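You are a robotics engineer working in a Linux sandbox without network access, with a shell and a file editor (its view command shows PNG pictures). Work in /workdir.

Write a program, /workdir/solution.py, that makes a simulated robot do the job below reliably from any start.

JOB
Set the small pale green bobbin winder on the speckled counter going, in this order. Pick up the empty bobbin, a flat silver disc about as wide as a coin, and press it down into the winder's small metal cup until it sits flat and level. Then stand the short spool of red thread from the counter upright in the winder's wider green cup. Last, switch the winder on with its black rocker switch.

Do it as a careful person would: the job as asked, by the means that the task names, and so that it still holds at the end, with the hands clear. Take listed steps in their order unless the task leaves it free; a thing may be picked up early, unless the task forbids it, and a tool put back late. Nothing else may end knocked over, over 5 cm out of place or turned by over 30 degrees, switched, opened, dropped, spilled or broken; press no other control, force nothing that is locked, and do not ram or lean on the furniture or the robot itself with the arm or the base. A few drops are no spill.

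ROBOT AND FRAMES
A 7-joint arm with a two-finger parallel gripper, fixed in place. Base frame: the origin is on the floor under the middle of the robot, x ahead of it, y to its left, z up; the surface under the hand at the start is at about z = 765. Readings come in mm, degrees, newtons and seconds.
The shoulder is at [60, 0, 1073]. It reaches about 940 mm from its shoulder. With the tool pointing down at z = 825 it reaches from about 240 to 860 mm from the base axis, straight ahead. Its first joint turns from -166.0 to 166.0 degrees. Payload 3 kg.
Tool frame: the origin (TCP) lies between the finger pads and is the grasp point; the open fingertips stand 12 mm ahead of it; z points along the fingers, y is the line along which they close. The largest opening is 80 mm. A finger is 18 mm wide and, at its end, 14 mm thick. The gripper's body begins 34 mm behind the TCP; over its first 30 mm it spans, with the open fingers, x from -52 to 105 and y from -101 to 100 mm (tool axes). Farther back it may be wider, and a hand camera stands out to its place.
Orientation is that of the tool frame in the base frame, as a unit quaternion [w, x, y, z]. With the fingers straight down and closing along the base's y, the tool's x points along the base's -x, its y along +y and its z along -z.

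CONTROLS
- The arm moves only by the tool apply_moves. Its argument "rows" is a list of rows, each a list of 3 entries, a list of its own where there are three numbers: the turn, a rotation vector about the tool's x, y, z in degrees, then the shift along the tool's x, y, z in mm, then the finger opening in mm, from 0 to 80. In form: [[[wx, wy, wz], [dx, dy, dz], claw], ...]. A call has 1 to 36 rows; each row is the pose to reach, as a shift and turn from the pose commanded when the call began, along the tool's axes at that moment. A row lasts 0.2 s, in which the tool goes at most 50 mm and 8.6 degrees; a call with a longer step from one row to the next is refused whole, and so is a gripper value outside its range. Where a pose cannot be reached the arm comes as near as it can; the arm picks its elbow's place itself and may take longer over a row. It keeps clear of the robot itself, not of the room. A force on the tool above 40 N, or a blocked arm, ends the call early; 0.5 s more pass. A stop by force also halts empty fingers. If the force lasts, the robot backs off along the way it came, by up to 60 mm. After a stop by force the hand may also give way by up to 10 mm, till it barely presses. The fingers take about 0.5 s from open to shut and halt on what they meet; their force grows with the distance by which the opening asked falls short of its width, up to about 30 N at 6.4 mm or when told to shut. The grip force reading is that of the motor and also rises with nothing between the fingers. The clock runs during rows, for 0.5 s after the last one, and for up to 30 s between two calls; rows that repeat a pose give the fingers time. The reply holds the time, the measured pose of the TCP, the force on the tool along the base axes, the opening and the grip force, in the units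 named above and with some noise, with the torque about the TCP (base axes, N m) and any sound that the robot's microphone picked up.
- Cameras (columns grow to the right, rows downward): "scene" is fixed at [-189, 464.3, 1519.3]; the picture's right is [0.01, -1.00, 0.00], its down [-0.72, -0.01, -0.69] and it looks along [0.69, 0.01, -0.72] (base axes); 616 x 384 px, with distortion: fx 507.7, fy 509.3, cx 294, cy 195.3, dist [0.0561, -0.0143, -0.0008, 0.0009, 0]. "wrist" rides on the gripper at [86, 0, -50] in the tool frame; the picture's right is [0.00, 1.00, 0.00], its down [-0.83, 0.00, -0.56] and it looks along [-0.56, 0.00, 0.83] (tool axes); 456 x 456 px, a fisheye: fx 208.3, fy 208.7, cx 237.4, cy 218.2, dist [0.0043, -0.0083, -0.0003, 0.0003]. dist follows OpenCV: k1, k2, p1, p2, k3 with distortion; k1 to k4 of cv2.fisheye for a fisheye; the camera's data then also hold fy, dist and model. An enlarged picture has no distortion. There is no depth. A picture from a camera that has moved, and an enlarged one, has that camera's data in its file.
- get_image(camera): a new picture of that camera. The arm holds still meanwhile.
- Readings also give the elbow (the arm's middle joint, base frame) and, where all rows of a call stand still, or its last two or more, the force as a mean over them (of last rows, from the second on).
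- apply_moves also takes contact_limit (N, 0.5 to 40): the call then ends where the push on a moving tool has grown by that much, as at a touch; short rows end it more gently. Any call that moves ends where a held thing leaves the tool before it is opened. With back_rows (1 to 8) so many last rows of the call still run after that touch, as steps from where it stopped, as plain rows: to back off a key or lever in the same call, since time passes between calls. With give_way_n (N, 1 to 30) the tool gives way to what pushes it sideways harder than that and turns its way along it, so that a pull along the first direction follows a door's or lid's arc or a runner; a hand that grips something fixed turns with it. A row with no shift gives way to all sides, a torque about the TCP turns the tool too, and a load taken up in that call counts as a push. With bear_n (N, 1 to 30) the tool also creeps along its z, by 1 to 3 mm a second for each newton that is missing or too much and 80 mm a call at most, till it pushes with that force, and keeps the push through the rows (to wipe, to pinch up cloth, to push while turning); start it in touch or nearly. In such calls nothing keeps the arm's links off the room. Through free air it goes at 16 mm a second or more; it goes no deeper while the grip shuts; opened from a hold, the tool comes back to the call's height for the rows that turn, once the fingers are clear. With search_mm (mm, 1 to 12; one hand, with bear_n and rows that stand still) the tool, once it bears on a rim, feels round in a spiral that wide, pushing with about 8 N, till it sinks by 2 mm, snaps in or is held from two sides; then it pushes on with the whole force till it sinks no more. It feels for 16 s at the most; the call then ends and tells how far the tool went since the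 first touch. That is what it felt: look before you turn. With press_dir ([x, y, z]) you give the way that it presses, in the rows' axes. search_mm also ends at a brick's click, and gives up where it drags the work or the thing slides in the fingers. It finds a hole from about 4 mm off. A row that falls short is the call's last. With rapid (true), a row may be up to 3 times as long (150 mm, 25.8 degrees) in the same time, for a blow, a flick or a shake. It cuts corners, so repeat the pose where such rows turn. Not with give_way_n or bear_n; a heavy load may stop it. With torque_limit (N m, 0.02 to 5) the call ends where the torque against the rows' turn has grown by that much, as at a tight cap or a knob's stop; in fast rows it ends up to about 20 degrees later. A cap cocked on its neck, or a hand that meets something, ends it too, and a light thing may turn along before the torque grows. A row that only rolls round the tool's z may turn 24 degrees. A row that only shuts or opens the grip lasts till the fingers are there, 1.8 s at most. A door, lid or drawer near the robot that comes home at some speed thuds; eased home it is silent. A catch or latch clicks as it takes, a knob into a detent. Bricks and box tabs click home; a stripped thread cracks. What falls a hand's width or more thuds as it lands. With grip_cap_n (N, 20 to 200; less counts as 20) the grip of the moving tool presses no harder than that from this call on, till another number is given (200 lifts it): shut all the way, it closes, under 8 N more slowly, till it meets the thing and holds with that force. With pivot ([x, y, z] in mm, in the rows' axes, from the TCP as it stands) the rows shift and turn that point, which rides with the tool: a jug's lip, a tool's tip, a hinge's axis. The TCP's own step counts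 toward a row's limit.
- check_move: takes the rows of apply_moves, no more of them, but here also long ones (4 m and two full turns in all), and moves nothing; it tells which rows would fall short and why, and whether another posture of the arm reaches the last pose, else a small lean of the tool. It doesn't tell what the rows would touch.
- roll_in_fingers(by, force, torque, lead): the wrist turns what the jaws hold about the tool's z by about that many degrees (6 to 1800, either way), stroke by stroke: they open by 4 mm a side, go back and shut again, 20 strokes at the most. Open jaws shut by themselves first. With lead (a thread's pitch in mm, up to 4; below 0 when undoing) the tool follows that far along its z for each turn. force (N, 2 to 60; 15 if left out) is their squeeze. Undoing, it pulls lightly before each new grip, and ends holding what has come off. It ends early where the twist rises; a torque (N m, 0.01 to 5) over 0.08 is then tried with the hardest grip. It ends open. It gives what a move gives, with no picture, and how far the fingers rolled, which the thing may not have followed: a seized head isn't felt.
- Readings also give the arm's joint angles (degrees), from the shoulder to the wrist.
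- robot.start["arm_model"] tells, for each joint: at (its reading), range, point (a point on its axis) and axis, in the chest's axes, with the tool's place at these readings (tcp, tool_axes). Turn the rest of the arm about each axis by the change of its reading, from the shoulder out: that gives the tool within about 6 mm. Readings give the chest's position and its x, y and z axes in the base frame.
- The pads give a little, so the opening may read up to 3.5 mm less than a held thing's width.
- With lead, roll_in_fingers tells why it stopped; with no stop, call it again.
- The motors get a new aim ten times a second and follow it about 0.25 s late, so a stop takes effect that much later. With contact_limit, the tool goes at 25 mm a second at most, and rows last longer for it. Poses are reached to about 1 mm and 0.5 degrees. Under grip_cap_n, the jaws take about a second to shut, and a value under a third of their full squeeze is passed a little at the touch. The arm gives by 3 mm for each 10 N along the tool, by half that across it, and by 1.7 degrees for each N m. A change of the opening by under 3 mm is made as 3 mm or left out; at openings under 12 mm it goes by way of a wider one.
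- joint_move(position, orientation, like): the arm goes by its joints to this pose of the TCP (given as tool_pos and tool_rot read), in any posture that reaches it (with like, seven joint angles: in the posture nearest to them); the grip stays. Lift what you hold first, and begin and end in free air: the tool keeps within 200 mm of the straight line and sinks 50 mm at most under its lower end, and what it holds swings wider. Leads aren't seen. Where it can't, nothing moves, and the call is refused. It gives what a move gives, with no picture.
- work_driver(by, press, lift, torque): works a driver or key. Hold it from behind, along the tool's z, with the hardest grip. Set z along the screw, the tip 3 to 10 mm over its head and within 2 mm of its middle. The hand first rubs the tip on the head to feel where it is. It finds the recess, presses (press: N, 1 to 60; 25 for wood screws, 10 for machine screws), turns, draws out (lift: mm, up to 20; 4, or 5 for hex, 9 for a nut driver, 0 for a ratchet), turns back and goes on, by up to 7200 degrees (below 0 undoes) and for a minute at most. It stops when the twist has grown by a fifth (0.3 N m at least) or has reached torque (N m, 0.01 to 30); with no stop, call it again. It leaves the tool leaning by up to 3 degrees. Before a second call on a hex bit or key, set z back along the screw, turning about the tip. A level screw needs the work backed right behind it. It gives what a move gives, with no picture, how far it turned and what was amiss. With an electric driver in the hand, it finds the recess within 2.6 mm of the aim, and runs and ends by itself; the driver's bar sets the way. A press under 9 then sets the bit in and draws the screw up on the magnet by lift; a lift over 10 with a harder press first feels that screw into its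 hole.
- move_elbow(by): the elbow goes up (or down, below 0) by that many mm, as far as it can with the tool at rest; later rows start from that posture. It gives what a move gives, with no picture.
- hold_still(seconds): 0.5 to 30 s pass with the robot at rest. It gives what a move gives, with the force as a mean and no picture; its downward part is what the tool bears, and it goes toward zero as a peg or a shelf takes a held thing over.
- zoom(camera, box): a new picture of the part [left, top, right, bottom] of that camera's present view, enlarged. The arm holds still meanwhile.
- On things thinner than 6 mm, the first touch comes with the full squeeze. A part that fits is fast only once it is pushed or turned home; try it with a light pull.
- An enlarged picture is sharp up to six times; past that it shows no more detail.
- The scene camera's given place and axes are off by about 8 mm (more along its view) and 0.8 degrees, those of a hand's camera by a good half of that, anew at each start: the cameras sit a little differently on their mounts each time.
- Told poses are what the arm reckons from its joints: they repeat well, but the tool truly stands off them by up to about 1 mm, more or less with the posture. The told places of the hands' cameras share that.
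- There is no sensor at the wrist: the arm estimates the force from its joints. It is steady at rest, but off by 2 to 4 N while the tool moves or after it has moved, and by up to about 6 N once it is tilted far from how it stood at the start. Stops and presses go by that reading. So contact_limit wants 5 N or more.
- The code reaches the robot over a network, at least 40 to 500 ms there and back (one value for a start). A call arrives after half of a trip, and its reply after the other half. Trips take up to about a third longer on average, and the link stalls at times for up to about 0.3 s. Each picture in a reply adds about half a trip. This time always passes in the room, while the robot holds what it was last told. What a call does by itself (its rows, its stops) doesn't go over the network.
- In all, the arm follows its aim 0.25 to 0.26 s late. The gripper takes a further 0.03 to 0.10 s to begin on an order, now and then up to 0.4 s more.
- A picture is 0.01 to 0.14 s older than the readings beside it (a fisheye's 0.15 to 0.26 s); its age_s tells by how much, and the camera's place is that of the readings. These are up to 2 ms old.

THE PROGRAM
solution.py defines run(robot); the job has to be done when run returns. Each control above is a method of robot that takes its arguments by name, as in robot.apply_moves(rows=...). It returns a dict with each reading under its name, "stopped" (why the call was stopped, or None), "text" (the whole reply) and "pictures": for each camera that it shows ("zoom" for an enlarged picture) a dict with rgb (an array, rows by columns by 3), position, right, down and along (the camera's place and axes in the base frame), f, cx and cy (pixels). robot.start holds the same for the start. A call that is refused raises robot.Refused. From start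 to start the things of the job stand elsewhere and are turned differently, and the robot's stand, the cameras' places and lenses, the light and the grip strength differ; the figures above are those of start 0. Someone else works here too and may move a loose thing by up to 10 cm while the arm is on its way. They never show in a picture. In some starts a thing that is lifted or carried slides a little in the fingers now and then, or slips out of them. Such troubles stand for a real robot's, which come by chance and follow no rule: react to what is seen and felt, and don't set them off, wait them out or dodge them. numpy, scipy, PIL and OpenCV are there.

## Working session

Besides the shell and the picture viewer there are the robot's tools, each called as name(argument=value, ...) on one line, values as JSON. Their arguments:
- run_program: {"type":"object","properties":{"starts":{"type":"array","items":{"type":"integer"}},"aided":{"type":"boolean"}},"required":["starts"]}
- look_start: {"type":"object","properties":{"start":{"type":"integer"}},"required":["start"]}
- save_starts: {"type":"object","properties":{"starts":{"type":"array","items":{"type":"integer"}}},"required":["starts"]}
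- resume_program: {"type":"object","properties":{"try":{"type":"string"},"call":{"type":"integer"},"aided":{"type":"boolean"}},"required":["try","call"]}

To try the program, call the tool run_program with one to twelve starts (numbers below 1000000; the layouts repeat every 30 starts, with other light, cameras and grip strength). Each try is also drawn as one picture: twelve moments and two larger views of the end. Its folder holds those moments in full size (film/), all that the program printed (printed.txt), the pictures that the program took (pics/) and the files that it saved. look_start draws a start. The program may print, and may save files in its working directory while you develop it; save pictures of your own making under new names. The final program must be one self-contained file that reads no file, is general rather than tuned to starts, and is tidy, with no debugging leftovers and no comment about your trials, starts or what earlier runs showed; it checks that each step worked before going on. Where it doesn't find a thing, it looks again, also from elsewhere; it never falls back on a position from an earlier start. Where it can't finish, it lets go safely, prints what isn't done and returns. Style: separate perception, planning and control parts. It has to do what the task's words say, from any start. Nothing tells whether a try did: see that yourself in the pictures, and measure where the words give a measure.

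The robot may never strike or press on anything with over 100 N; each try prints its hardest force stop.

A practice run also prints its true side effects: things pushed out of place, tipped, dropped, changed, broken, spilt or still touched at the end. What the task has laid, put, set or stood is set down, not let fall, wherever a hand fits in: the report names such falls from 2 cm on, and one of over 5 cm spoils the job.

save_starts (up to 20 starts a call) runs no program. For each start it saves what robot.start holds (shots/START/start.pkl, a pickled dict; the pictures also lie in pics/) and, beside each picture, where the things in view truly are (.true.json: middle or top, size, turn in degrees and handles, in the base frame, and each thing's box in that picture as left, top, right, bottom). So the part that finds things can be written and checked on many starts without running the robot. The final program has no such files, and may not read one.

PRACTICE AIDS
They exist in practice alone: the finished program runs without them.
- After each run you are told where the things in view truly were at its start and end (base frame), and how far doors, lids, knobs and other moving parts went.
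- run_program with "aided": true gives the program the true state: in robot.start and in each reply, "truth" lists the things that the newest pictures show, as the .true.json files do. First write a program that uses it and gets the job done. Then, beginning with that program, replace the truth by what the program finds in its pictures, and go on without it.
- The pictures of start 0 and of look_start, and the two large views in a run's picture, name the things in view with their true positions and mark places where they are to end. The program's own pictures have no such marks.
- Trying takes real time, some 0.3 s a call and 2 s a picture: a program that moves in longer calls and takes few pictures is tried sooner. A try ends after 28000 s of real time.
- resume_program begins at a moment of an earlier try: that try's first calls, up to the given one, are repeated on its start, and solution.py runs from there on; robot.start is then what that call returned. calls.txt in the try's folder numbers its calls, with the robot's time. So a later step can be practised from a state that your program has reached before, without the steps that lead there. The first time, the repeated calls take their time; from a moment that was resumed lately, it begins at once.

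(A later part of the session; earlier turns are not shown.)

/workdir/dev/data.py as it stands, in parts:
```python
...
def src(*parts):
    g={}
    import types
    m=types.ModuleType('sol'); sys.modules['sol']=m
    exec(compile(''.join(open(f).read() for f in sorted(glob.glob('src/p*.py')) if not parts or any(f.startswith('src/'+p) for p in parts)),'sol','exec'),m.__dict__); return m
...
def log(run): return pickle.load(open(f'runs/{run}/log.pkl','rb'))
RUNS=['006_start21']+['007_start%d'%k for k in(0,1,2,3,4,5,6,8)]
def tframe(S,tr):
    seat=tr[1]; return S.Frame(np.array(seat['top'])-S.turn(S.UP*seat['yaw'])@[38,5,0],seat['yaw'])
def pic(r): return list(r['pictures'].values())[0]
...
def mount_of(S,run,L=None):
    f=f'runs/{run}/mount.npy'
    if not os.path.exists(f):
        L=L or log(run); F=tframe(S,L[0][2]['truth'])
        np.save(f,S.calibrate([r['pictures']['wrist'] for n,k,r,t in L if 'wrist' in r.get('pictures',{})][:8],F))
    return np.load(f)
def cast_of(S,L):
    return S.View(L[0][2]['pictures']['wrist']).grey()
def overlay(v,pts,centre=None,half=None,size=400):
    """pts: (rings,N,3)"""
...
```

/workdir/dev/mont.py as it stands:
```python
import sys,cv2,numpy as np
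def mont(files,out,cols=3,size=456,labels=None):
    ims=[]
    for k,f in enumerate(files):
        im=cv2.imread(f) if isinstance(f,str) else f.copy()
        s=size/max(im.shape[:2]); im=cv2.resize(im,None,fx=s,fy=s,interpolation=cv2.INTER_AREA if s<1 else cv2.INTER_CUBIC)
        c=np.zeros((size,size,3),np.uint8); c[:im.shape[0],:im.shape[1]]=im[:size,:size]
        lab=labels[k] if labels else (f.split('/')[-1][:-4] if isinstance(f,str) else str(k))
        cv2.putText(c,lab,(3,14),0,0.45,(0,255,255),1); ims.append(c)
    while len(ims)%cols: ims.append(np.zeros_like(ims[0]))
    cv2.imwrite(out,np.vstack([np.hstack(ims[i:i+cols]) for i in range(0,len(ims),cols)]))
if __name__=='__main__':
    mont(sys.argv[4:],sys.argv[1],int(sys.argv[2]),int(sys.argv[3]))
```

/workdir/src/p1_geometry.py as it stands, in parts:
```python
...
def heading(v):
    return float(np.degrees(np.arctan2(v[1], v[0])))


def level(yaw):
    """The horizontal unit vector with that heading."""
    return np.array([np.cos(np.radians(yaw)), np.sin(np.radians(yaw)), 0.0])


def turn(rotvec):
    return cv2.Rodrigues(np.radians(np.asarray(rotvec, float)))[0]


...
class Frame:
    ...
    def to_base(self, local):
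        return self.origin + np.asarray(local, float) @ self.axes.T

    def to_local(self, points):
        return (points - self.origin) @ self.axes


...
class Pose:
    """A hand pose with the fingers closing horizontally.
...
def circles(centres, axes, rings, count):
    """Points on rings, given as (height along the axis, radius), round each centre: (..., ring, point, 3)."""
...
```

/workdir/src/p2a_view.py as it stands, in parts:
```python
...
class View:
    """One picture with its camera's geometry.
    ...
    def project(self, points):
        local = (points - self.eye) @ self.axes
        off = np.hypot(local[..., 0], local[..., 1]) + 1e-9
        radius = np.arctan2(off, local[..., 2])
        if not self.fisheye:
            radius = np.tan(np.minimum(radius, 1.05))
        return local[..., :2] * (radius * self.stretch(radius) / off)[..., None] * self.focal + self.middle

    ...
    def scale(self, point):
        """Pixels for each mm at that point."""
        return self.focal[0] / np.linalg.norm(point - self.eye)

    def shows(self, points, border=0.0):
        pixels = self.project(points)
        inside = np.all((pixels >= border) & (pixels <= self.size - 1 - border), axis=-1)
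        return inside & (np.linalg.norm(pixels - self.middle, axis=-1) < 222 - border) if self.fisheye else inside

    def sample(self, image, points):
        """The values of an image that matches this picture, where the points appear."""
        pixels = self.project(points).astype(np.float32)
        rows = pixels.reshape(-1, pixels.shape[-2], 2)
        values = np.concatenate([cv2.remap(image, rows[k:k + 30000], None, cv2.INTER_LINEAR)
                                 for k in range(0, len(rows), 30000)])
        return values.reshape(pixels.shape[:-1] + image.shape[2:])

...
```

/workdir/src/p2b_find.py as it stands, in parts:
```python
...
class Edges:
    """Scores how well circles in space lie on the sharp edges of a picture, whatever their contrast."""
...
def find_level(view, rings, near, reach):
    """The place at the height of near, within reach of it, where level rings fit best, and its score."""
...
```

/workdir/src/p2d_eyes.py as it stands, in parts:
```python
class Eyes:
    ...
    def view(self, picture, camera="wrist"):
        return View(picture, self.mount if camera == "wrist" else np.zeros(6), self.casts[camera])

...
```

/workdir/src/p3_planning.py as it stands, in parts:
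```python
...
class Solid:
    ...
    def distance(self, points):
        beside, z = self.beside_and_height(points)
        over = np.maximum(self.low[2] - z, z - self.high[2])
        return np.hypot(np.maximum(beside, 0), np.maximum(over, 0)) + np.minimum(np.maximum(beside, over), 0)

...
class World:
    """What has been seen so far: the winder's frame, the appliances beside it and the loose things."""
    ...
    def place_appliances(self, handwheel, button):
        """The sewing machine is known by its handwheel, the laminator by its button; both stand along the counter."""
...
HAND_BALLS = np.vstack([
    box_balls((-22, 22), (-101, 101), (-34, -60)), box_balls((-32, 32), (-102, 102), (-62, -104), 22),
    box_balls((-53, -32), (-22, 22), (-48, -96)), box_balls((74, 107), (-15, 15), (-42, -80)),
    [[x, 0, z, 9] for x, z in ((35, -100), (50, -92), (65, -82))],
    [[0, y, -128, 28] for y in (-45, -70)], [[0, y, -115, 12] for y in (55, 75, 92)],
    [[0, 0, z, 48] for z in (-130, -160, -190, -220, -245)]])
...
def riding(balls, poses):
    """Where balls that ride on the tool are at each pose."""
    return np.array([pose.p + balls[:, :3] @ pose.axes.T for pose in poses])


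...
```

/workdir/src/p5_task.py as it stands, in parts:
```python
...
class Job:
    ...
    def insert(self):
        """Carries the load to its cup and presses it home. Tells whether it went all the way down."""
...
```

run_program(starts=[100,101], aided=true)

```text
start 100: the program ran to its end; ended at 142 s after 114 calls; force stops 1, the hardest at 40 N; side effects: none; picture: runs/011_start100/film.png
truly, at the start (base frame, mm): empty bobbin middle [28.0, 541.0, 771.0], turned 87.0 degrees; bobbin winder bobbin seat top [483.0, 670.0, 811.0], turned -45.0 degrees; thread spool middle [370.0, 254.0, 786.0], turned -105.0 degrees; bobbin winder spool holder top [435.0, 725.0, 808.0], turned -45.0 degrees; bobbin winder power switch middle [435.0, 675.0, 813.0], turned to -7.0 degrees (shut -7.0, open 7.0); thread spool middle [325.0, 467.0, 786.0], turned 45.0 degrees; sewing machine handwheel middle [271.0, 733.0, 985.0], turned to 0.0 degrees (shut 0.0, open 360.0); card in a laminating pouch middle [530.0, 276.0, 795.0], turned -45.0 degrees; laminator reverse button middle [562.0, 499.0, 858.0], slid to -0.0 (shut 0.0, open 3.0)
truly, at the end (base frame, mm): empty bobbin middle [484.0, 671.0, 817.0], turned -26.0 degrees; bobbin winder bobbin seat top [483.0, 670.0, 811.0], turned 136.0 degrees; thread spool middle [436.0, 725.0, 829.0], turned -95.0 degrees; bobbin winder spool holder top [435.0, 725.0, 808.0], turned -45.0 degrees; bobbin winder power switch middle [435.0, 675.0, 813.0], turned to 7.0 degrees (shut -7.0, open 7.0); thread spool middle [325.0, 467.0, 786.0], turned 45.0 degrees; sewing machine handwheel middle [271.0, 733.0, 985.0], turned to -102.3 degrees (shut 0.0, open 360.0); sewing machine power switch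 middle [265.0, 739.0, 805.0], turned to -7.0 degrees (shut -7.0, open 7.0); bobbin winder spindle cup middle [483.0, 670.0, 811.0], turned to 3060.6 degrees (shut 0.0, open 360.0); bobbin winder middle [453.0, 693.0, 794.0], turned -45.0 degrees; sewing machine stitch dial middle [166.0, 739.0, 915.0], turned to 0.0 degrees (shut 0.0, open 70.0); laminator reverse button middle [562.0, 499.0, 858.0], slid to -0.0 (shut 0.0, open 3.0); thread spool middle [191.0, 828.0, 1071.0], turned 45.0 degrees; card in a laminating pouch middle [530.0, 276.0, 795.0], turned -45.0 degrees; sewing machine middle [129.0, 893.0, 915.0], turned -45.0 degrees; laminator middle [651.0, 396.0, 810.0], turned -45.0 degrees
truly, parts that move: bobbin winder power switch turns from -7 (shut) to 7 (open) degrees: -7 at the start, -7 to 7 on the way, 7 at the end; sewing machine handwheel turns from 0 (shut) to 360 (open) degrees: 0 at the start, -103.5 to 0 on the way, -102.3 at the end; laminator reverse button slides from 0 (shut) to 3 (open) mm: -0 at the start, -0 to -0 on the way, -0 at the end; sewing machine stitch dial turns from 0 (shut) to 70 (open) degrees: 0 at the start, 0 to 0 on the way, 0 at the end; sewing machine power switch turns from -7 (shut) to 7 (open) degrees: -7 at the start, -7 to -7 on the way, -7 at the end; bobbin winder spindle cup turns from 0 (shut) to 360 (open) degrees: 0 at the start, -0.2 to 3060.6 on the way, 3060.6 at the end; sewing machine bobbin door turns from 0 (shut) to 92 (open) degrees: 0 at the start, 0 to 0 on the way, 0 at the end; thread drawer slides from 0 (shut) to 379 (open) mm: 0 at the start, 0 to 0 on the way, 0 at the end
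Done: the bobbin and the spool are in their cups and the winder runs.

start 101: the program ran to its end; ended at 142 s after 137 calls; force stops 0; side effects: none; picture: runs/011_start101/film.png
truly, at the start (base frame, mm): empty bobbin middle [211.0, 501.0, 771.0], turned -13.0 degrees; bobbin winder bobbin seat top [448.0, 564.0, 811.0], turned -45.0 degrees; thread spool middle [279.0, 472.0, 786.0], turned 11.0 degrees; bobbin winder spool holder top [400.0, 619.0, 808.0], turned -45.0 degrees; bobbin winder power switch middle [400.0, 569.0, 813.0], turned to -7.0 degrees (shut -7.0, open 7.0); sewing machine stitch dial middle [131.0, 633.0, 915.0], turned to 0.0 degrees (shut 0.0, open 70.0); thread spool middle [156.0, 721.0, 1071.0], turned 45.0 degrees; sewing machine handwheel middle [236.0, 627.0, 985.0], turned to 0.0 degrees (shut 0.0, open 360.0); sewing machine middle [94.0, 787.0, 915.0], turned -45.0 degrees; leather bookmark middle [-106.0, 629.0, 766.0], turned -45.0 degrees; sewing machine reverse button middle [-59.0, 846.0, 985.0], slid to -0.0 (shut 0.0, open 3.0); sewing machine foot lever middle [36.0, 827.0, 933.0], turned to 0.2 degrees (shut 0.0, open 40.0); sewing machine power switch middle [230.0, 633.0, 805.0], turned to -7.0 degrees (shut -7.0, open 7.0)
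truly, at the end (base frame, mm): empty bobbin middle [211.0, 501.0, 771.0], turned -13.0 degrees; bobbin winder bobbin seat top [448.0, 564.0, 811.0], turned -45.0 degrees; thread spool middle [279.0, 472.0, 786.0], turned 11.0 degrees; bobbin winder spool holder top [400.0, 619.0, 808.0], turned -45.0 degrees; bobbin winder power switch middle [400.0, 569.0, 813.0], turned to -7.0 degrees (shut -7.0, open 7.0); thread spool middle [290.0, 361.0, 786.0], turned 45.0 degrees; sewing machine handwheel middle [236.0, 627.0, 985.0], turned to 0.0 degrees (shut 0.0, open 360.0); sewing machine stitch dial middle [131.0, 633.0, 915.0], turned to 0.0 degrees (shut 0.0, open 70.0); laminator reverse button middle [527.0, 392.0, 858.0], slid to -0.0 (shut 0.0, open 3.0); sewing machine power switch middle [230.0, 633.0, 805.0], turned to -7.0 degrees (shut -7.0, open 7.0); thread spool middle [156.0, 721.0, 1071.0], turned 45.0 degrees; bobbin winder spindle cup middle [448.0, 564.0, 811.0], turned to 0.0 degrees (shut 0.0, open 360.0); bobbin winder middle [417.0, 587.0, 794.0], turned -45.0 degrees; card in a laminating pouch middle [495.0, 170.0, 795.0], turned -45.0 degrees; sewing machine middle [94.0, 787.0, 915.0], turned -45.0 degrees
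truly, parts that move: bobbin winder power switch turns from -7 (shut) to 7 (open) degrees: -7 at the start, -7 to -7 on the way, -7 at the end; sewing machine stitch dial turns from 0 (shut) to 70 (open) degrees: 0 at the start, 0 to 0 on the way, 0 at the end; sewing machine handwheel turns from 0 (shut) to 360 (open) degrees: 0 at the start, 0 to 0 on the way, 0 at the end; sewing machine reverse button slides from 0 (shut) to 3 (open) mm: -0 at the start, -0 to -0 on the way, -0 at the end; sewing machine foot lever turns from 0 (shut) to 40 (open) degrees: 0.2 at the start, 0.2 to 0.2 on the way, 0.2 at the end; sewing machine power switch turns from -7 (shut) to 7 (open) degrees: -7 at the start, -7 to -7 on the way, -7 at the end; laminator reverse button slides from 0 (shut) to 3 (open) mm: -0 at the start, -0 to -0 on the way, -0 at the end; bobbin winder spindle cup turns from 0 (shut) to 360 (open) degrees: 0 at the start, 0 to 0 on the way, 0 at the end
Stopped because the bobbin did not get into its cup. Not done: seat the bobbin in the metal cup; stand the red spool in the green cup; switch the winder on.
```

```bash
cd /workdir && cat runs/011_start100/trace.txt | cut -c1-220; echo; cat runs/011_start101/trace.txt | cut -c1-220
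```

```text
  1.0 #3 survey.rough_winder -> frame [-4.6, -20.2, 0.0] -1.8 
 10.7 #9 survey.calibrate -> [0.23, -2.53, -1.82, -0.33, 0.36, -0.22] 
 10.7 #9 survey.find_landmark -> [-157.6, -101.6, 220.0] 
 10.7 #9 survey.find_landmark -> [215.5, -60.8, 95.0] 
 17.6 #13 survey.calibrate -> [-0.81, -3.46, -1.7, -0.45, 0.49, -0.22] 
 17.6 #13 survey.find_landmark -> [-157.5, -101.3, 220.0] 
 17.6 #13 survey.find_landmark -> [215.1, -60.5, 95.0] 
 20.1 #16 survey.exact_winder -> frame [1.5, -0.5, 0.0] 0.1 
 20.1 #16 survey.find_landmark -> [-157.5, -101.3, 220.0] 
 20.1 #16 survey.find_landmark -> [215.1, -60.5, 95.0] 
 23.3 #27 scan:bobbin.inspect -> bobbin [-190.1, -408.8, 5.9] tilt 0 hd 45 TRUE [-192.5, -408.0, 6.0] tilt 0 
 23.3 #27 search:bobbin.scan -> bobbin [-190.1, -408.8, 5.9] tilt 0 hd 45 TRUE [-192.5, -408.0, 6.0] tilt 0 
 23.3 grasp -> plan [-189.4, -407.5, 19.6] yaw 420 pitch 20 top 270
 30.1 #30 pick_up.inspect -> bobbin [-191.7, -408.8, 5.9] tilt 0 hd 45 TRUE [-192.5, -408.0, 6.0] tilt 0 
 38.0 #35 let_go.inspect -> None 
 38.0 #40 scan:bobbin.inspect -> bobbin [-248.4, -376.1, 5.9] tilt 0 hd 45 TRUE [-250.5, -375.4, 6.0] tilt 0 
 38.0 #40 let_go.scan -> bobbin [-248.4, -376.1, 5.9] tilt 0 hd 45 TRUE [-250.5, -375.4, 6.0] tilt 0 
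 38.0 grasp -> plan [-247.7, -374.8, 19.6] yaw 420 pitch 20 top 78
 41.3 #43 pick_up.inspect -> bobbin [-248.6, -375.6, 5.9] tilt 0 hd 45 TRUE [-250.5, -375.4, 6.0] tilt 0 
 47.1 #47 insert.load -> load[-6.6, 0.6, 13.0] lean 1.1 at [-248.0, -376.9, 25.0] TRUE [-249.1, -376.8, 26.0] tilt 0 
 47.1 #47 insert.insertion -> plan [39.0, 6.5, 66.3] yaw 450 pitch 19 top 86 
 50.9   #48 stop: stopped in row 12: the held thing left the tool; the commanded [-52.3, -256.6, 39.8] w 0.0 []
 50.9 #48 load:bobbin.insert -> False 
 53.6 #51 let_go.inspect -> None 
 53.6 #56 scan:bobbin.inspect -> bobbin [-87.7, -290.1, 5.9] tilt 0 hd 45 TRUE [-88.6, -289.9, 6.0] tilt 0 
 53.6 #56 let_go.scan -> bobbin [-87.7, -290.1, 5.9] tilt 0 hd 45 TRUE [-88.6, -289.9, 6.0] tilt 0 
 53.6 grasp -> plan [-87.2, -288.7, 19.6] yaw 430 pitch 20 top 98
 57.1 #59 pick_up.inspect -> bobbin [-87.6, -289.9, 5.9] tilt 0 hd 45 TRUE [-88.6, -289.9, 6.0] tilt 0 
 63.1 #63 insert.load -> load[-5.5, 0.8, 12.3] lean 0.2 at [-86.2, -289.8, 25.8] TRUE [-87.2, -289.9, 26.0] tilt 0 
 63.1 #63 insert.insertion -> plan [38.7, 5.5, 65.3] yaw 450 pitch 20 top 85 
 67.5 #65 insert.cup -> [39.3, 4.3, 50.0] 
 67.5 #66 insert.load -> load[-4.8, 1.0, 11.8] lean 2.7 at [40.1, -57.4, 73.1] TRUE [39.4, -58.6, 72.0] tilt 0 
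 70.0 #68 insert.load -> load[-4.9, 1.1, 11.9] lean 2.5 at [39.7, 4.0, 72.1] TRUE [38.7, 2.9, 71.0] tilt 4 
 73.7   #70 stop: stopped in row 7: the force on the tool changed by as much as  [38.3, 4.4, 66.8] w 18.2 []
 73.7 #70 touch dz 2.1 xy err [-0.  -0.2] joints [  41.   56.   22.   78.  -38.   33. -145.]
 73.7 #70 load:bobbin.insert -> True 
 76.5 #73 let_go.inspect -> bobbin [39.6, 3.3, 51.9] tilt 0 hd 45 TRUE [38.7, 2.9, 52.0] tilt 0 
 76.5 grasp -> plan [254.9, -366.6, 31.0] yaw 440 pitch 20 top 125
 80.2 #76 pick_up.inspect -> red spool [253.2, -370.0, 21.0] tilt 0 hd 45 TRUE [252.3, -369.1, 21.0] tilt 0 
 86.3 #80 insert.load -> load[-4.1, 0.9, 7.8] lean 0.0 at [253.8, -370.4, 41.0] TRUE [253.0, -369.8, 41.0] tilt 0 
 86.3 #80 insert.insertion -> plan [-34.4, 10.5, 72.8] yaw 440 pitch 20 top 235 
 95.0   #81 stop: stopped in row 35: the force on the tool passed its limit at 4 [-43.0, -51.9, 108.5] w 27.8 []
 95.0 #81 load:spool.insert -> False 
 95.0 #81 set_down.set_down -> plan [-43.4, -155.9, 29.8] yaw 480 pitch 20 top 234 
101.1 #83 set_down.load -> load[-4.4, 1.0, 7.7] lean -0.4 at [-41.1, -156.3, 41.2] TRUE [-42.6, -156.2, 41.0] tilt 1 
105.6   #85 stop: stopped in row 13: the force on the tool changed by as much as [-42.9, -154.5, 30.1] w 27.8 []
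105.6 #85 touch dz 0.3 xy err [1.3 0.6] joints [  40.   44.   24.  110.  -48.   14. -155.]
108.2 #88 let_go.inspect -> red spool [-40.8, -155.6, 21.0] tilt 0 hd 45 TRUE [-41.9, -155.5, 21.0] tilt 0 
108.2 grasp -> plan [-41.3, -154.2, 31.0] yaw 470 pitch 20 top 88
110.0 #91 pick_up.inspect -> red spool [-41.1, -155.8, 21.0] tilt 0 hd 45 TRUE [-41.9, -155.5, 21.0] tilt 0 
116.0 #95 insert.load -> load[-6.2, 0.1, 9.4] lean -0.0 at [-39.7, -156.1, 40.4] TRUE [-40.5, -155.5, 41.0] tilt 1 
116.0 #95 insert.insertion -> plan [-33.4, 11.8, 75.0] yaw 440 pitch 20 top 234 
122.0 #97 insert.cup -> [-33.6, 9.5, 58.0] 
122.0 #98 insert.load -> load[-5.3, 1.0, 9.3] lean -0.0 at [-42.7, -50.3, 94.9] TRUE [-43.3, -49.4, 95.0] tilt 1 
124.1 #100 insert.load -> load[-5.7, 1.1, 8.9] lean -0.0 at [-33.7, 9.6, 94.7] TRUE [-34.8, 9.9, 95.0] tilt 1 
128.5   #102 stop: stopped in row 13: the force on the tool changed by as much as [-34.1, 12.6, 74.4] w 27.8 []
128.5 #102 touch dz 0.1 xy err [0.5 0.2] joints [  51.   61.   20.   65.  -38.   43. -131.]
128.5 #102 load:spool.insert -> True 
131.4 #105 let_go.inspect -> red spool [-33.0, 10.6, 64.0] tilt 0 hd 45 TRUE [-34.1, 10.7, 64.0] tilt 0 
133.8 #107 both_seated.inspect -> bobbin [40.0, 2.5, 51.9] tilt 0 hd 45 TRUE [38.7, 2.9, 52.0] tilt 0 
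133.8 #108 both_seated.inspect -> red spool [-32.9, 10.5, 64.0] tilt 0 hd 45 TRUE [-34.1, 10.7, 64.0] tilt 0 
133.8 #108 .both_seated -> True 
135.7 #109 switch_on.switch_press -> plan [1.5, -29.1, 66.4] yaw 450 pitch 20 top 150 
139.2   #111 stop: stopped in row 7: the force on the tool changed by as much as  [1.5, -29.4, 65.5] w 0.0 ['heard: click']
139.2 #111 touch dz 2.1 xy err [-0.2 -0.2] joints [  43.   52.   22.   85.  -42.   31. -137.]
142.3 #114 switch_on.lamp -> True 

  1.0 #3 survey.rough_winder -> frame [-5.9, 6.1, 0.0] 1.0 
 10.3 #9 survey.calibrate -> [0.28, 3.41, 1.44, 0.3, 0.05, 0.28] 
 10.3 #9 survey.find_landmark -> [-158.2, -101.3, 220.0] 
 10.3 #9 survey.find_landmark -> [215.2, -61.6, 95.0] 
 17.0 #13 survey.calibrate -> [-0.1, 1.98, 1.94, 0.14, 0.09, 0.29] 
 17.0 #13 survey.find_landmark -> [-157.4, -100.9, 220.0] 
 17.0 #13 survey.find_landmark -> [214.6, -61.5, 95.0] 
 19.4 #16 survey.exact_winder -> frame [0.9, -0.9, 0.0] -0.0 
 19.4 #16 survey.find_landmark -> [-157.4, -100.9, 220.0] 
 19.4 #16 survey.find_landmark -> [214.6, -61.5, 95.0] 
 22.7 #27 scan:bobbin.inspect -> bobbin [38.4, -5.1, 53.9] tilt 0 hd 45 TRUE [-85.0, -207.1, 6.0] tilt 0 
 22.7 #27 search:bobbin.scan -> bobbin [38.4, -5.1, 53.9] tilt 0 hd 45 TRUE [-85.0, -207.1, 6.0] tilt 0 
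 22.7 grasp -> plan [38.7, -3.6, 67.6] yaw 440 pitch 20 top 270
 28.6 #30 pick_up.inspect -> None 
 28.6 #35 scan:bobbin.inspect -> bobbin [39.1, 9.7, 53.9] tilt 0 hd 45 TRUE [-85.0, -207.1, 6.0] tilt 0 
 28.6 #35 pick_up.scan -> bobbin [39.1, 9.7, 53.9] tilt 0 hd 45 TRUE [-85.0, -207.1, 6.0] tilt 0 
 28.6 grasp -> plan [38.9, 11.2, 67.6] yaw 460 pitch 20 top 120
 32.2 #38 pick_up.inspect -> bobbin [37.0, 12.3, 53.9] tilt 0 hd 45 TRUE [-85.0, -207.1, 6.0] tilt 0 
 39.5 #43 let_go.inspect -> bobbin [36.9, 12.0, 53.9] tilt 0 hd 45 TRUE [-85.0, -207.1, 6.0] tilt 0 
 39.5 grasp -> plan [36.4, 13.4, 67.6] yaw 470 pitch 20 top 126
 41.3 #46 pick_up.inspect -> bobbin [36.4, 10.6, 53.9] tilt 0 hd 45 TRUE [-85.0, -207.1, 6.0] tilt 0 
 48.7 #51 let_go.inspect -> bobbin [36.9, 10.8, 53.9] tilt 0 hd 45 TRUE [-85.0, -207.1, 6.0] tilt 0 
 48.7 grasp -> plan [36.3, 12.2, 67.6] yaw 470 pitch 20 top 126
 50.2 #54 pick_up.inspect -> bobbin [35.7, 11.2, 53.9] tilt 0 hd 45 TRUE [-85.0, -207.1, 6.0] tilt 0 
 57.8 #59 let_go.inspect -> None 
 57.8 #64 scan:bobbin.inspect -> bobbin [35.7, 11.2, 53.9] tilt 0 hd 45 TRUE [-85.0, -207.1, 6.0] tilt 0 
 57.8 #64 let_go.scan -> bobbin [35.7, 11.2, 53.9] tilt 0 hd 45 TRUE [-85.0, -207.1, 6.0] tilt 0 
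 57.8 grasp -> plan [35.2, 12.7, 67.6] yaw 470 pitch 20 top 126
 60.6 #67 pick_up.inspect -> bobbin [36.5, 10.8, 53.9] tilt 0 hd 45 TRUE [-85.0, -207.1, 6.0] tilt 0 
 68.0 #72 let_go.inspect -> bobbin [36.4, 10.2, 53.9] tilt 0 hd 45 TRUE [-85.0, -207.1, 6.0] tilt 0 
 68.0 grasp -> plan [35.9, 11.6, 67.6] yaw 470 pitch 20 top 126
 69.4 #75 pick_up.inspect -> bobbin [36.6, 11.0, 53.9] tilt 0 hd 45 TRUE [-85.0, -207.1, 6.0] tilt 0 
 76.8 #80 let_go.inspect -> bobbin [36.9, 10.6, 53.9] tilt 0 hd 45 TRUE [-85.0, -207.1, 6.0] tilt 0 
 76.8 grasp -> plan [36.4, 12.1, 67.6] yaw 470 pitch 20 top 126
 78.3 #83 pick_up.inspect -> bobbin [36.4, 11.3, 53.9] tilt 0 hd 45 TRUE [-85.0, -207.1, 6.0] tilt 0 
 85.7 #88 let_go.inspect -> bobbin [36.7, 10.8, 53.9] tilt 0 hd 45 TRUE [-85.0, -207.1, 6.0] tilt 0 
 85.7 grasp -> plan [36.2, 12.2, 67.6] yaw 470 pitch 20 top 126
 87.8 #91 pick_up.inspect -> bobbin [36.4, 11.0, 53.9] tilt 0 hd 45 TRUE [-85.0, -207.1, 6.0] tilt 0 
 95.1 #96 let_go.inspect -> bobbin [36.7, 10.6, 53.9] tilt 0 hd 45 TRUE [-85.0, -207.1, 6.0] tilt 0 
 95.1 grasp -> plan [36.1, 12.0, 67.6] yaw 470 pitch 20 top 126
 96.7 #99 pick_up.inspect -> bobbin [38.0, 13.4, 53.9] tilt 0 hd 45 TRUE [-85.0, -207.1, 6.0] tilt 0 
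104.0 #104 let_go.inspect -> bobbin [36.9, 11.1, 53.9] tilt 0 hd 45 TRUE [-85.0, -207.1, 6.0] tilt 0 
104.0 grasp -> plan [36.4, 12.5, 67.6] yaw 470 pitch 20 top 126
105.5 #107 pick_up.inspect -> bobbin [36.3, 11.1, 53.9] tilt 0 hd 45 TRUE [-85.0, -207.1, 6.0] tilt 0 
112.9 #112 let_go.inspect -> bobbin [36.2, 10.8, 53.9] tilt 0 hd 45 TRUE [-85.0, -207.1, 6.0] tilt 0 
112.9 grasp -> plan [35.7, 12.2, 67.6] yaw 470 pitch 20 top 126
114.4 #115 pick_up.inspect -> bobbin [36.6, 11.2, 53.9] tilt 0 hd 45 TRUE [-85.0, -207.1, 6.0] tilt 0 
122.1 #120 let_go.inspect -> bobbin [35.5, 11.3, 53.9] tilt 0 hd 45 TRUE [-85.0, -207.1, 6.0] tilt 0 
122.1 grasp -> plan [35.0, 12.7, 67.6] yaw 470 pitch 20 top 126
123.6 #123 pick_up.inspect -> bobbin [35.9, 12.4, 53.9] tilt 0 hd 45 TRUE [-85.0, -207.1, 6.0] tilt 0 
130.9 #128 let_go.inspect -> bobbin [36.8, 11.1, 53.9] tilt 0 hd 45 TRUE [-85.0, -207.1, 6.0] tilt 0 
130.9 grasp -> plan [36.3, 12.6, 67.6] yaw 470 pitch 20 top 126
132.4 #131 pick_up.inspect -> bobbin [36.5, 10.7, 53.9] tilt 0 hd 45 TRUE [-85.0, -207.1, 6.0] tilt 0 
139.7 #136 let_go.inspect -> bobbin [36.8, 10.7, 53.9] tilt 0 hd 45 TRUE [-85.0, -207.1, 6.0] tilt 0 
```

View /workdir/runs/011_start100/film.png

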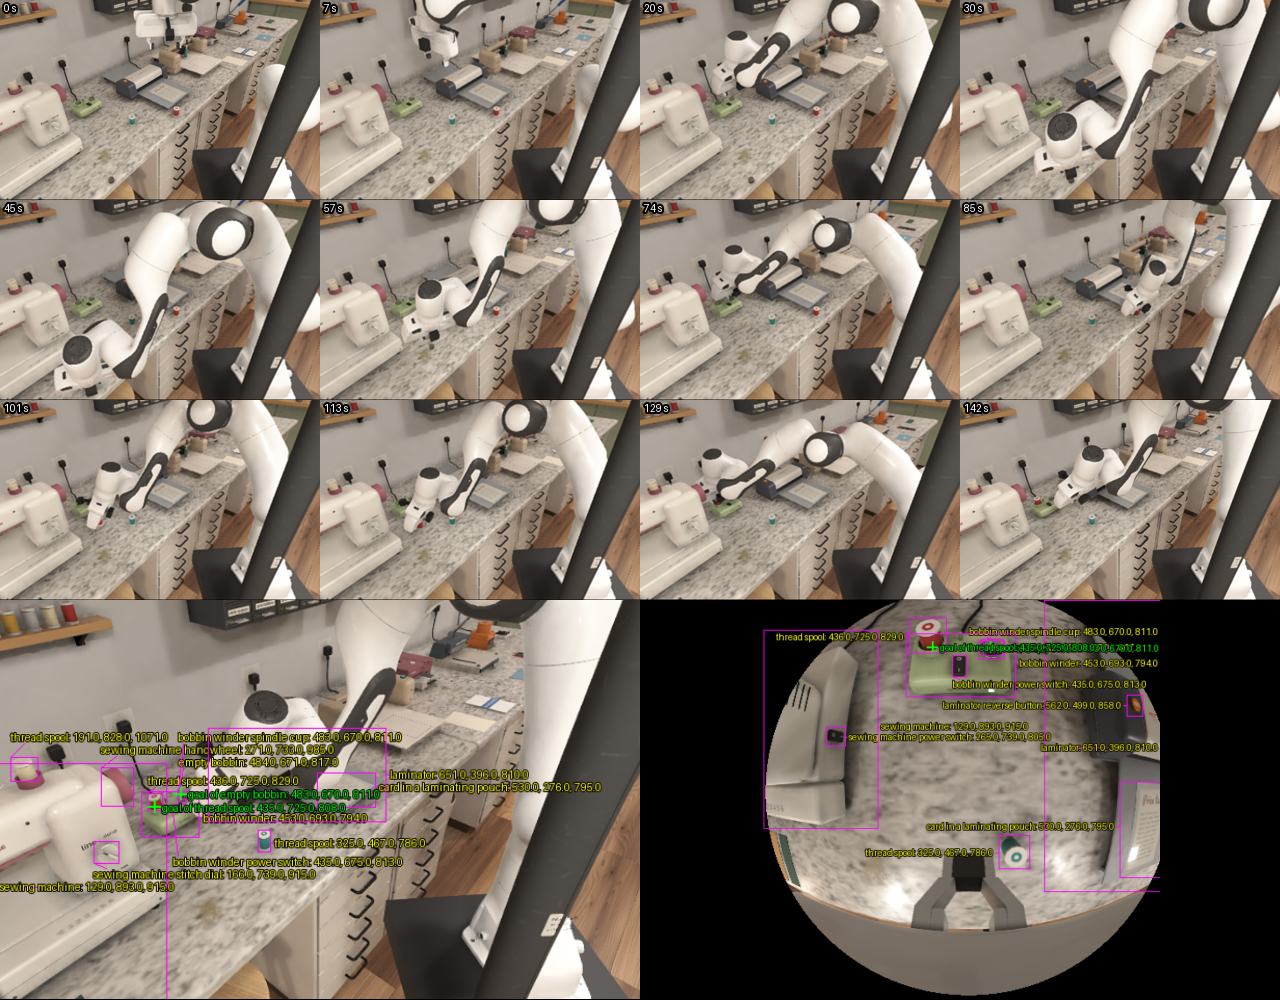

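```bash
cd /workdir && cat > dev/coll.py <<'EOF'
import sys; sys.path.insert(0,'dev')
from data import *
S=src()
from scipy.spatial.transform import Rotation
run,i=sys.argv[1],int(sys.argv[2])
L=log(run); F=tframe(S,L[0][2]['truth'])
print(L[i][2]['text'][:900])
for x in L[i][2]['truth']:
    if 'handwheel' in x['name']: print(x, F.to_local(np.array(x['centre'],float)))
j=max(k for k in range(i) if 'tool_pos' in L[k][2]); r=L[j][2]
ax=Rotation.from_quat(np.roll(r['tool_rot'],-1)).as_matrix(); p=np.array(r['tool_pos'])
W=S.World(F); W.place_appliances(F.to_base((-157.5,-101.3,220)),F.to_base((215,-60.5,95)))
for k,row in enumerate(L[i][1]['rows']):
    a=ax@S.turn(row[0]); q=p+ax@row[1]; yaw=S.heading(a[:,1])+90; pose=S.Pose(q,yaw,float(np.degrees(np.arctan2(a[:,2]@S.level(yaw),-a[2,2]))))
    pts=S.riding(S.HAND_BALLS,[pose])[0]; d=np.array([s.distance(pts)-S.HAND_BALLS[:,3] for s in W.appliances]); m=np.unravel_index(d.argmin(),d.shape)
    print(k+1,F.to_local(q).round(),round(yaw-F.yaw),round(pose.pitch),'gap %.1f'%d.min(),m[0],S.HAND_BALLS[m[1]].round())
print('force',np.array(L[i][2]['force'])@F.axes,'torque',np.array(L[i][2]['wrist_torque'])@F.axes)
EOF
python dev/coll.py 011_start100 81
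```

```text
time_s: 95.0
tool_pos: [385.5, 687.0, 873.5]
tool_rot: [-0.058, 0.939, 0.298, 0.162]
force: [-1.7, -2.9, 0.8]
wrist_torque: [0.23, -0.19, -0.05]
gripper_width: 27.8
finger_force: 35.9
joint angles: [50.2, 45.7, 18.8, 87.3, -38.4, 35.9, -124.7]
elbow: [218.9, 233.0, 1237.9]
joints allow a turn about the tool's z of: [290.0, -90.0]
chest position: [0.1, 0.1, 1073.2]
chest axes: [[1.0, 0.0001, 0.0], [-0.0001, 1.0, 0.0], [0.0, 0.0, 1.0]]
stops so far: 1, the hardest at 40 N
stopped in row 35: the force on the tool passed its limit at 40 N (the readings are from after the stop); the commanded pose is now the measured one
{'name': 'sewing machine handwheel', 'centre': [271.0, 733.0, 985.0], 'handles': [[272.0, 732.0, 985.0]], 'moves': 'turns', 'axis': [0.71, -0.71, 0.0], 'pivot': [262.0, 743.0, 985.0], 'now': -81.9, 'shut_open': [0.0, 360.0]} [-156.45436483 -100.3589104   220.        ]
1 [ 253. -369.   69.] 80 20 gap 79.2 6 [ 22. -29. -34.   0.]
2 [ 242. -356.   79.] 80 20 gap 84.3 6 [  7. -14. -34.   0.]
3 [ 229. -342.   79.] 80 20 gap 80.1 6 [ -7.   0. -34.   0.]
4 [ 215. -327.   79.] 80 20 gap 76.0 6 [-22.  14. -34.   0.]
5 [ 202. -312.   79.] 80 20 gap 71.8 6 [-22.  29. -34.   0.]
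6 [ 189. -297.   77.] 80 20 gap 67.8 6 [-22.  43. -34.   0.]
7 [ 177. -284.   68.] 80 20 gap 58.8 6 [-22.  58. -34.   0.]
8 [ 165. -271.   60.] 80 20 gap 49.9 6 [-22.  72. -34.   0.]
9 [ 153. -257.   51.] 80 20 gap 41.3 6 [-22.  87. -34.   0.]
10 [ 140. -242.   50.] 80 20 gap 40.4 6 [-22. 101. -34.   0.]
11 [ 127. -228.   50.] 80 20 gap 41.1 6 [-22. 101. -34.   0.]
12 [ 114. -213.   53.] 80 20 gap 47.5 6 [-22. 101. -34.   0.]
13 [ 104. -202.   63.] 80 20 gap 61.7 6 [-22. 101. -34.   0.]
14 [  94. -190.   75.] 80 20 gap 70.2 5 [ 22.  87. -34.   0.]
15 [  84. -179.   87.] 80 20 gap 65.6 5 [ 22. 101. -34.   0.]
16 [  74. -168.   99.] 80 20 gap 65.3 5 [ 22. 101. -34.   0.]
17 [  64. -156.  111.] 80 20 gap 70.4 5 [ 22. 101. -34.   0.]
18 [  53. -145.  123.] 80 20 gap 80.0 5 [ 22. 101. -34.   0.]
19 [  43. -134.  135.] 80 20 gap 81.9 2 [ -11. -102.  -83.    0.]
20 [  38. -128.  154.] 80 20 gap 75.9 2 [ -11. -102. -104.    0.]
21 [  27. -118.  166.] 80 20 gap 62.8 2 [ -32. -102.  -62.    0.]
22 [  15. -107.  179.] 80 20 gap 49.9 2 [ -32. -102.  -83.    0.]
23 [  4. -97. 191.] 80 20 gap 38.0 2 [ -32. -102.  -83.    0.]
24 [ -7. -86. 204.] 80 20 gap 27.9 2 [ -32. -102.  -62.    0.]
25 [-19. -76. 217.] 80 20 gap 17.5 2 [ -32. -102.  -62.    0.]
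26 [-30. -65. 229.] 80 20 gap 9.4 2 [ -22. -101.  -34.    0.]
27 [-44. -53. 234.] 80 20 gap 0.4 2 [ -22. -101.  -34.    0.]
28 [-45. -51. 215.] 80 20 gap -6.3 2 [ -22. -101.  -47.    0.]
29 [-45. -51. 195.] 80 20 gap -10.0 2 [ -32. -102.  -62.    0.]
30 [-45. -51. 175.] 80 20 gap -11.3 2 [ -32. -102.  -83.    0.]
31 [-45. -51. 155.] 80 20 gap -12.5 2 [ -32. -102. -104.    0.]
32 [-45. -51. 135.] 80 20 gap -12.5 2 [ -32. -102. -104.    0.]
33 [-45. -51. 115.] 80 20 gap -12.5 2 [ -32. -102. -104.    0.]
34 [-45. -51. 103.] 80 20 gap -9.1 2 [ -11. -102. -104.    0.]
35 [-45. -51. 103.] 80 20 gap -9.1 2 [ -11. -102. -104.    0.]
force [ 0.84852814 -3.25269119  0.8       ] torque [ 0.29698485  0.02828427 -0.05      ]
```

```bash
cd /workdir && cat > dev/bobtest5.py <<'EOF'
import sys; sys.path.insert(0,'dev')
from data import *
S=src()
def per_point(v,c,rings,count=80,blur=1.4):
    E=S.Edges(v,blur); points=S.circles(c[None],S.UP,rings,count); pixels=v.project(points).astype(np.float32)
    tx,ty=np.moveaxis(np.roll(pixels,1,axis=2)-np.roll(pixels,-1,axis=2),-1,0)
    field=cv2.remap(E.field,pixels.reshape(1,-1,2),None,cv2.INTER_LINEAR).reshape(pixels.shape)
    return ((field[...,0]*(tx*tx-ty*ty)+field[...,1]*2*tx*ty)/(tx*tx+ty*ty+1e-9))[0]
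ims=[];labs=[]
def one(v,near,tag,reach=9):
    p,s=S.find_level(v,S.FLANGES,near,reach); a=per_point(v,p,S.FLANGES)[0]
    sect=np.array([np.roll(a,-k)[:20].mean() for k in range(0,80,5)])
    print(tag,'%.2f top %.2f worst quarter %.2f  scale %.1f'%(s,a.mean(),sect.min(),v.scale(p)))
    ims.append(overlay(v,S.circles(p,S.UP,S.FLANGES,16),p,24,250)); labs.append('%s %.2f %.2f %.2f'%(tag,s,a.mean(),sect.min()))
for run in ['011_start101','011_start100']:
    L=log(run); mount=mount_of(S,run,L); cast=cast_of(S,L); F=tframe(S,L[0][2]['truth'])
    for i,(n,k,r,t) in enumerate(L):
        if n=='zoom' and t.endswith('inspect') and 'spool' not in t and i<(62 if run[-1]=='1' else 108):
            v=S.View(pic(r),mount,cast); c=np.array(r['truth'][0]['centre'],float)
            if run[-1]=='1': one(v,F.to_base((38,8,53.9)),'F%d'%i)
            elif v.shows(c,60): one(v,c,'T%d'%i)
        if n=='zoom' and t.endswith('cup') and 'bobbin' in t:
            v=S.View(pic(r),mount,cast); one(v,F.to_base((38,5,51.85)),'Fcup')
for run in RUNS:
    L=log(run); mount=mount_of(S,run,L); cast=cast_of(S,L)
    for i,(n,k,r,t) in enumerate(L):
        if n=='zoom' and t in('bobbin_hover','bobbin_set'):
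            v=S.View(pic(r),mount,cast); c=np.array(r['truth'][0]['centre'],float); one(v,c,'T')
mont(ims,'m0.png',7,250,labs)
EOF
python dev/bobtest5.py
```

```text
Fcup 0.41 top 0.41 worst quarter -0.00  scale 6.0
T 1.22 top 0.84 worst quarter 0.68  scale 4.4
T 1.16 top 0.75 worst quarter 0.52  scale 6.9
T 1.10 top 0.79 worst quarter 0.68  scale 4.6
T 1.11 top 0.76 worst quarter 0.69  scale 7.1
T 1.17 top 0.82 worst quarter 0.70  scale 4.5
T 1.09 top 0.75 worst quarter 0.60  scale 7.1
T 1.02 top 0.75 worst quarter 0.61  scale 4.8
T 1.08 top 0.71 worst quarter 0.54  scale 7.4
T 1.21 top 0.84 worst quarter 0.77  scale 4.5
T 1.23 top 0.84 worst quarter 0.78  scale 7.1
T 1.15 top 0.85 worst quarter 0.74  scale 4.8
T 1.20 top 0.80 worst quarter 0.73  scale 7.5
```

View /workdir/m0.png

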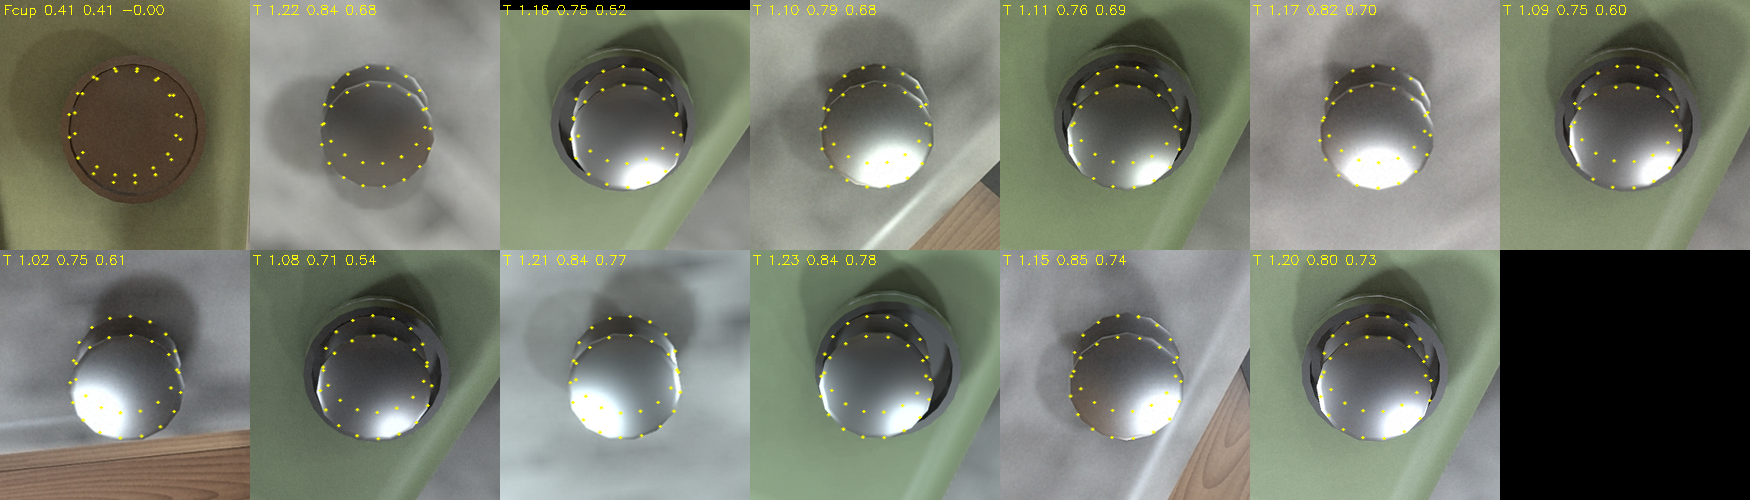

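```bash
cd /workdir && sed -i "s/t.endswith('inspect') and/t.endswith('inspect:bobbin') and/; s/^for run in RUNS:/for run in []:/" dev/bobtest5.py && python dev/bobtest5.py
```

```text
F27 1.26 top 0.88 worst quarter 0.79  scale 1.4
F30 0.90 top 0.60 worst quarter 0.26  scale 6.9
F35 0.88 top 0.57 worst quarter 0.34  scale 6.8
F38 0.91 top 0.71 worst quarter 0.55  scale 6.7
F43 0.89 top 0.67 worst quarter 0.42  scale 6.8
F46 0.92 top 0.68 worst quarter 0.60  scale 6.7
F51 0.89 top 0.63 worst quarter 0.36  scale 6.7
F54 0.91 top 0.70 worst quarter 0.52  scale 6.7
F59 0.86 top 0.63 worst quarter 0.42  scale 6.7
T27 1.15 top 0.67 worst quarter 0.53  scale 2.2
T30 1.13 top 0.79 worst quarter 0.64  scale 6.5
T40 1.13 top 0.75 worst quarter 0.65  scale 5.6
T43 1.13 top 0.77 worst quarter 0.65  scale 6.6
T56 0.93 top 0.65 worst quarter 0.09  scale 6.1
T59 1.12 top 0.74 worst quarter 0.62  scale 6.7
Fcup 0.41 top 0.41 worst quarter -0.00  scale 6.0
T73 1.06 top 0.71 worst quarter 0.57  scale 6.6
T107 1.02 top 0.77 worst quarter 0.64  scale 5.8
```

View /workdir/m0.png

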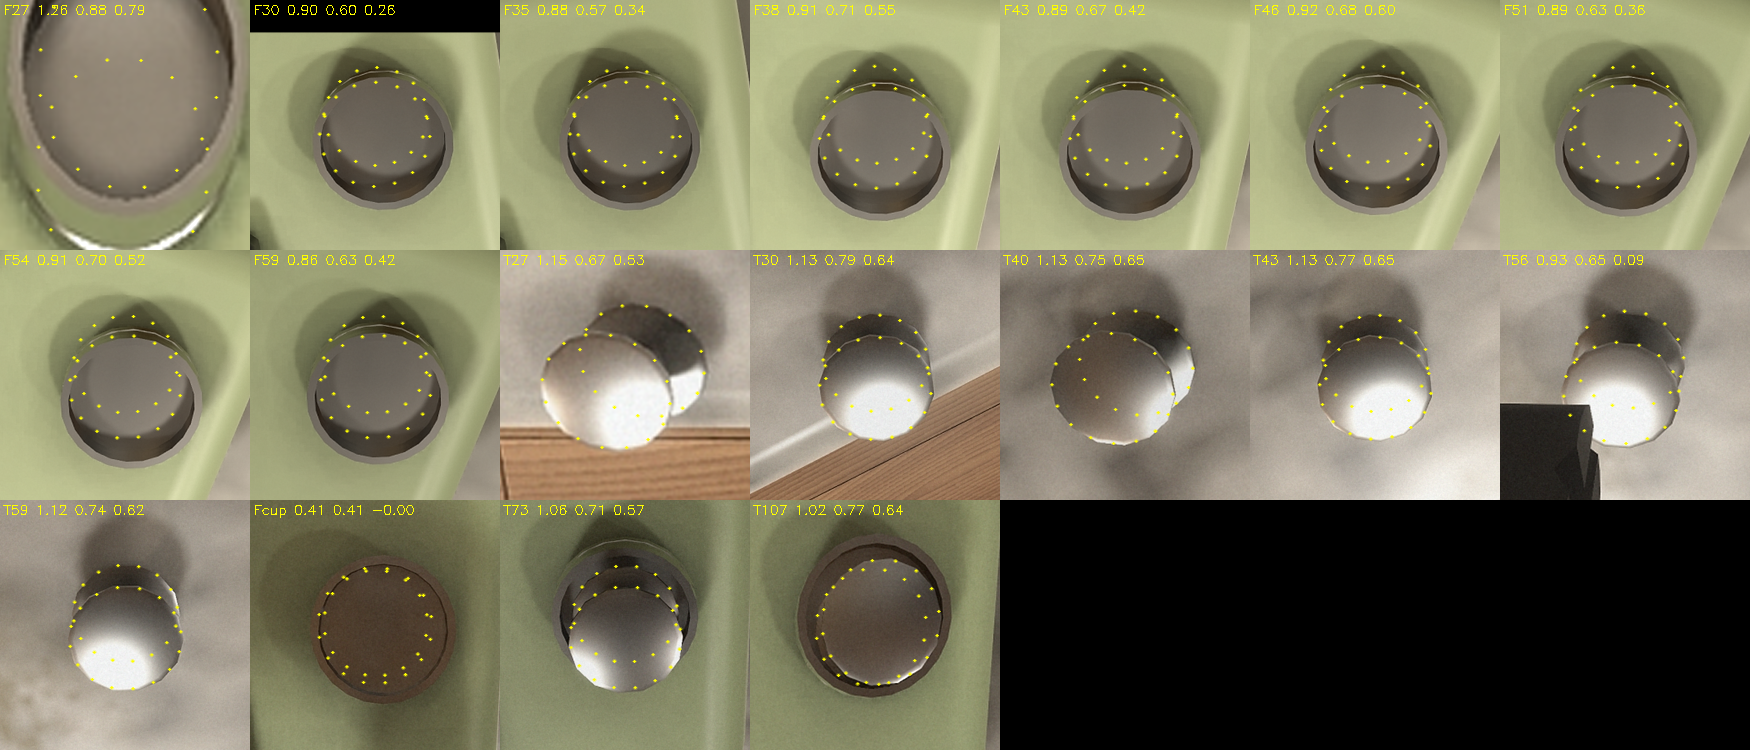

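```bash
cd /workdir && cat > dev/bobtest6.py <<'EOF'
import sys; sys.path.insert(0,'dev')
from data import *
S=src()
def rim_share(view, centre, a=0.5, b=1.0, ratio=1.5):
    offsets = np.arange(-3.0, 1.01, 0.2)
    logs = cv2.GaussianBlur(np.log(view.rgb.astype(np.float32) + 12.0), (0, 0), 1.0)
    polar = view.sample(logs, S.circles(centre, S.UP, [(5.6, 10.15 + o) for o in offsets], 240)).reshape(len(offsets), 48, 5, 3).mean(axis=2)
    steps, at = np.linalg.norm(polar[2:] - polar[:-2], axis=2), offsets[1:-1]
    return np.mean(steps[abs(at) < a].max(axis=0) > ratio * steps[at < -b].max(axis=0))
T=[];Fa=[]
def one(v,near,tag,reach=9):
    if not v.shows(near,30): return
    p,s=S.find_level(v,S.FLANGES,near,reach)
    (T if tag[0]=='T' else Fa).append((tag,s,*[rim_share(v,p,*k) for k in((0.5,0.9,1.5),(0.5,0.9,2.5),(0.7,1.1,2),(0.3,0.9,1.5))]))
for run in ['011_start101','011_start100']:
    L=log(run); mount=mount_of(S,run,L); cast=cast_of(S,L); F=tframe(S,L[0][2]['truth'])
    for i,(n,k,r,t) in enumerate(L):
        if n=='zoom' and t.endswith('inspect:bobbin') and 'spool' not in t:
            v=S.View(pic(r),mount,cast); c=np.array(r['truth'][0]['centre'],float)
            if run[-1]=='1': one(v,F.to_base((38,8,53.9)),'F%d'%i); one(v,F.to_base((38,5,51.85)),'Fs%d'%i,4)
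            elif v.shows(c,60): one(v,c,'T%d'%i)
for run in RUNS:
    L=log(run); mount=mount_of(S,run,L); cast=cast_of(S,L); F=tframe(S,L[0][2]['truth'])
    for i,(n,k,r,t) in enumerate(L):
        if n!='zoom': continue
        v=S.View(pic(r),mount,cast); c=np.array(r['truth'][0]['centre'],float)
        if t in('bobbin_hover','bobbin_set','end'): one(v,c,'T'+t)
        if t=='tile': one(v,c,'Ttile')
        if t=='winder':
            for name,q in(('rocker',(0,-25,49)),('metal',(38,5,51.85)),('green',(-35,10,49))): one(v,F.to_base(q),'F'+name)
for name,X in(('true',T),('false',Fa)):
    print(name,len(X))
    for x in sorted(X,key=lambda x:x[2]*(1 if name=='true' else -1))[:14]: print('  ',x[0],np.round(x[1:],2))
EOF
python dev/bobtest6.py
```

```text
true 37
   Ttile [0.63 0.4  0.23 0.48 0.31]
   Tend [1.03 0.52 0.35 0.5  0.46]
   T56 [0.93 0.81 0.6  0.79 0.77]
   Ttile [1.01 0.81 0.54 0.62 0.71]
   Ttile [1.03 0.83 0.58 0.75 0.83]
   Ttile [0.97 0.83 0.58 0.81 0.79]
   T27 [1.15 0.85 0.62 0.79 0.77]
   Tbobbin_hover [1.21 0.85 0.81 0.85 0.81]
   Tbobbin_hover [1.02 0.88 0.73 0.88 0.83]
   Tend [1.07 0.88 0.83 0.9  0.88]
   Tbobbin_hover [1.1  0.9  0.75 0.88 0.88]
   Tbobbin_hover [1.17 0.9  0.85 0.92 0.88]
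   Ttile [1.25 0.9  0.81 0.9  0.9 ]
   Ttile [1.07 0.92 0.65 0.9  0.85]
false 83
   F64 [0.89 0.88 0.81 0.88 0.81]
   F99 [0.86 0.88 0.81 0.85 0.77]
   F54 [0.91 0.85 0.83 0.83 0.79]
   F83 [0.93 0.81 0.75 0.83 0.67]
   F115 [0.87 0.81 0.69 0.81 0.65]
   Fs38 [0.89 0.71 0.52 0.69 0.5 ]
   F43 [0.89 0.69 0.5  0.75 0.6 ]
   F131 [0.96 0.69 0.44 0.65 0.46]
   Fs35 [0.85 0.65 0.56 0.71 0.52]
   F96 [0.9  0.65 0.4  0.6  0.5 ]
   F107 [0.92 0.65 0.5  0.6  0.52]
   F38 [0.91 0.62 0.48 0.65 0.52]
   Fs43 [0.86 0.62 0.35 0.67 0.5 ]
   F104 [0.93 0.62 0.44 0.56 0.52]
```

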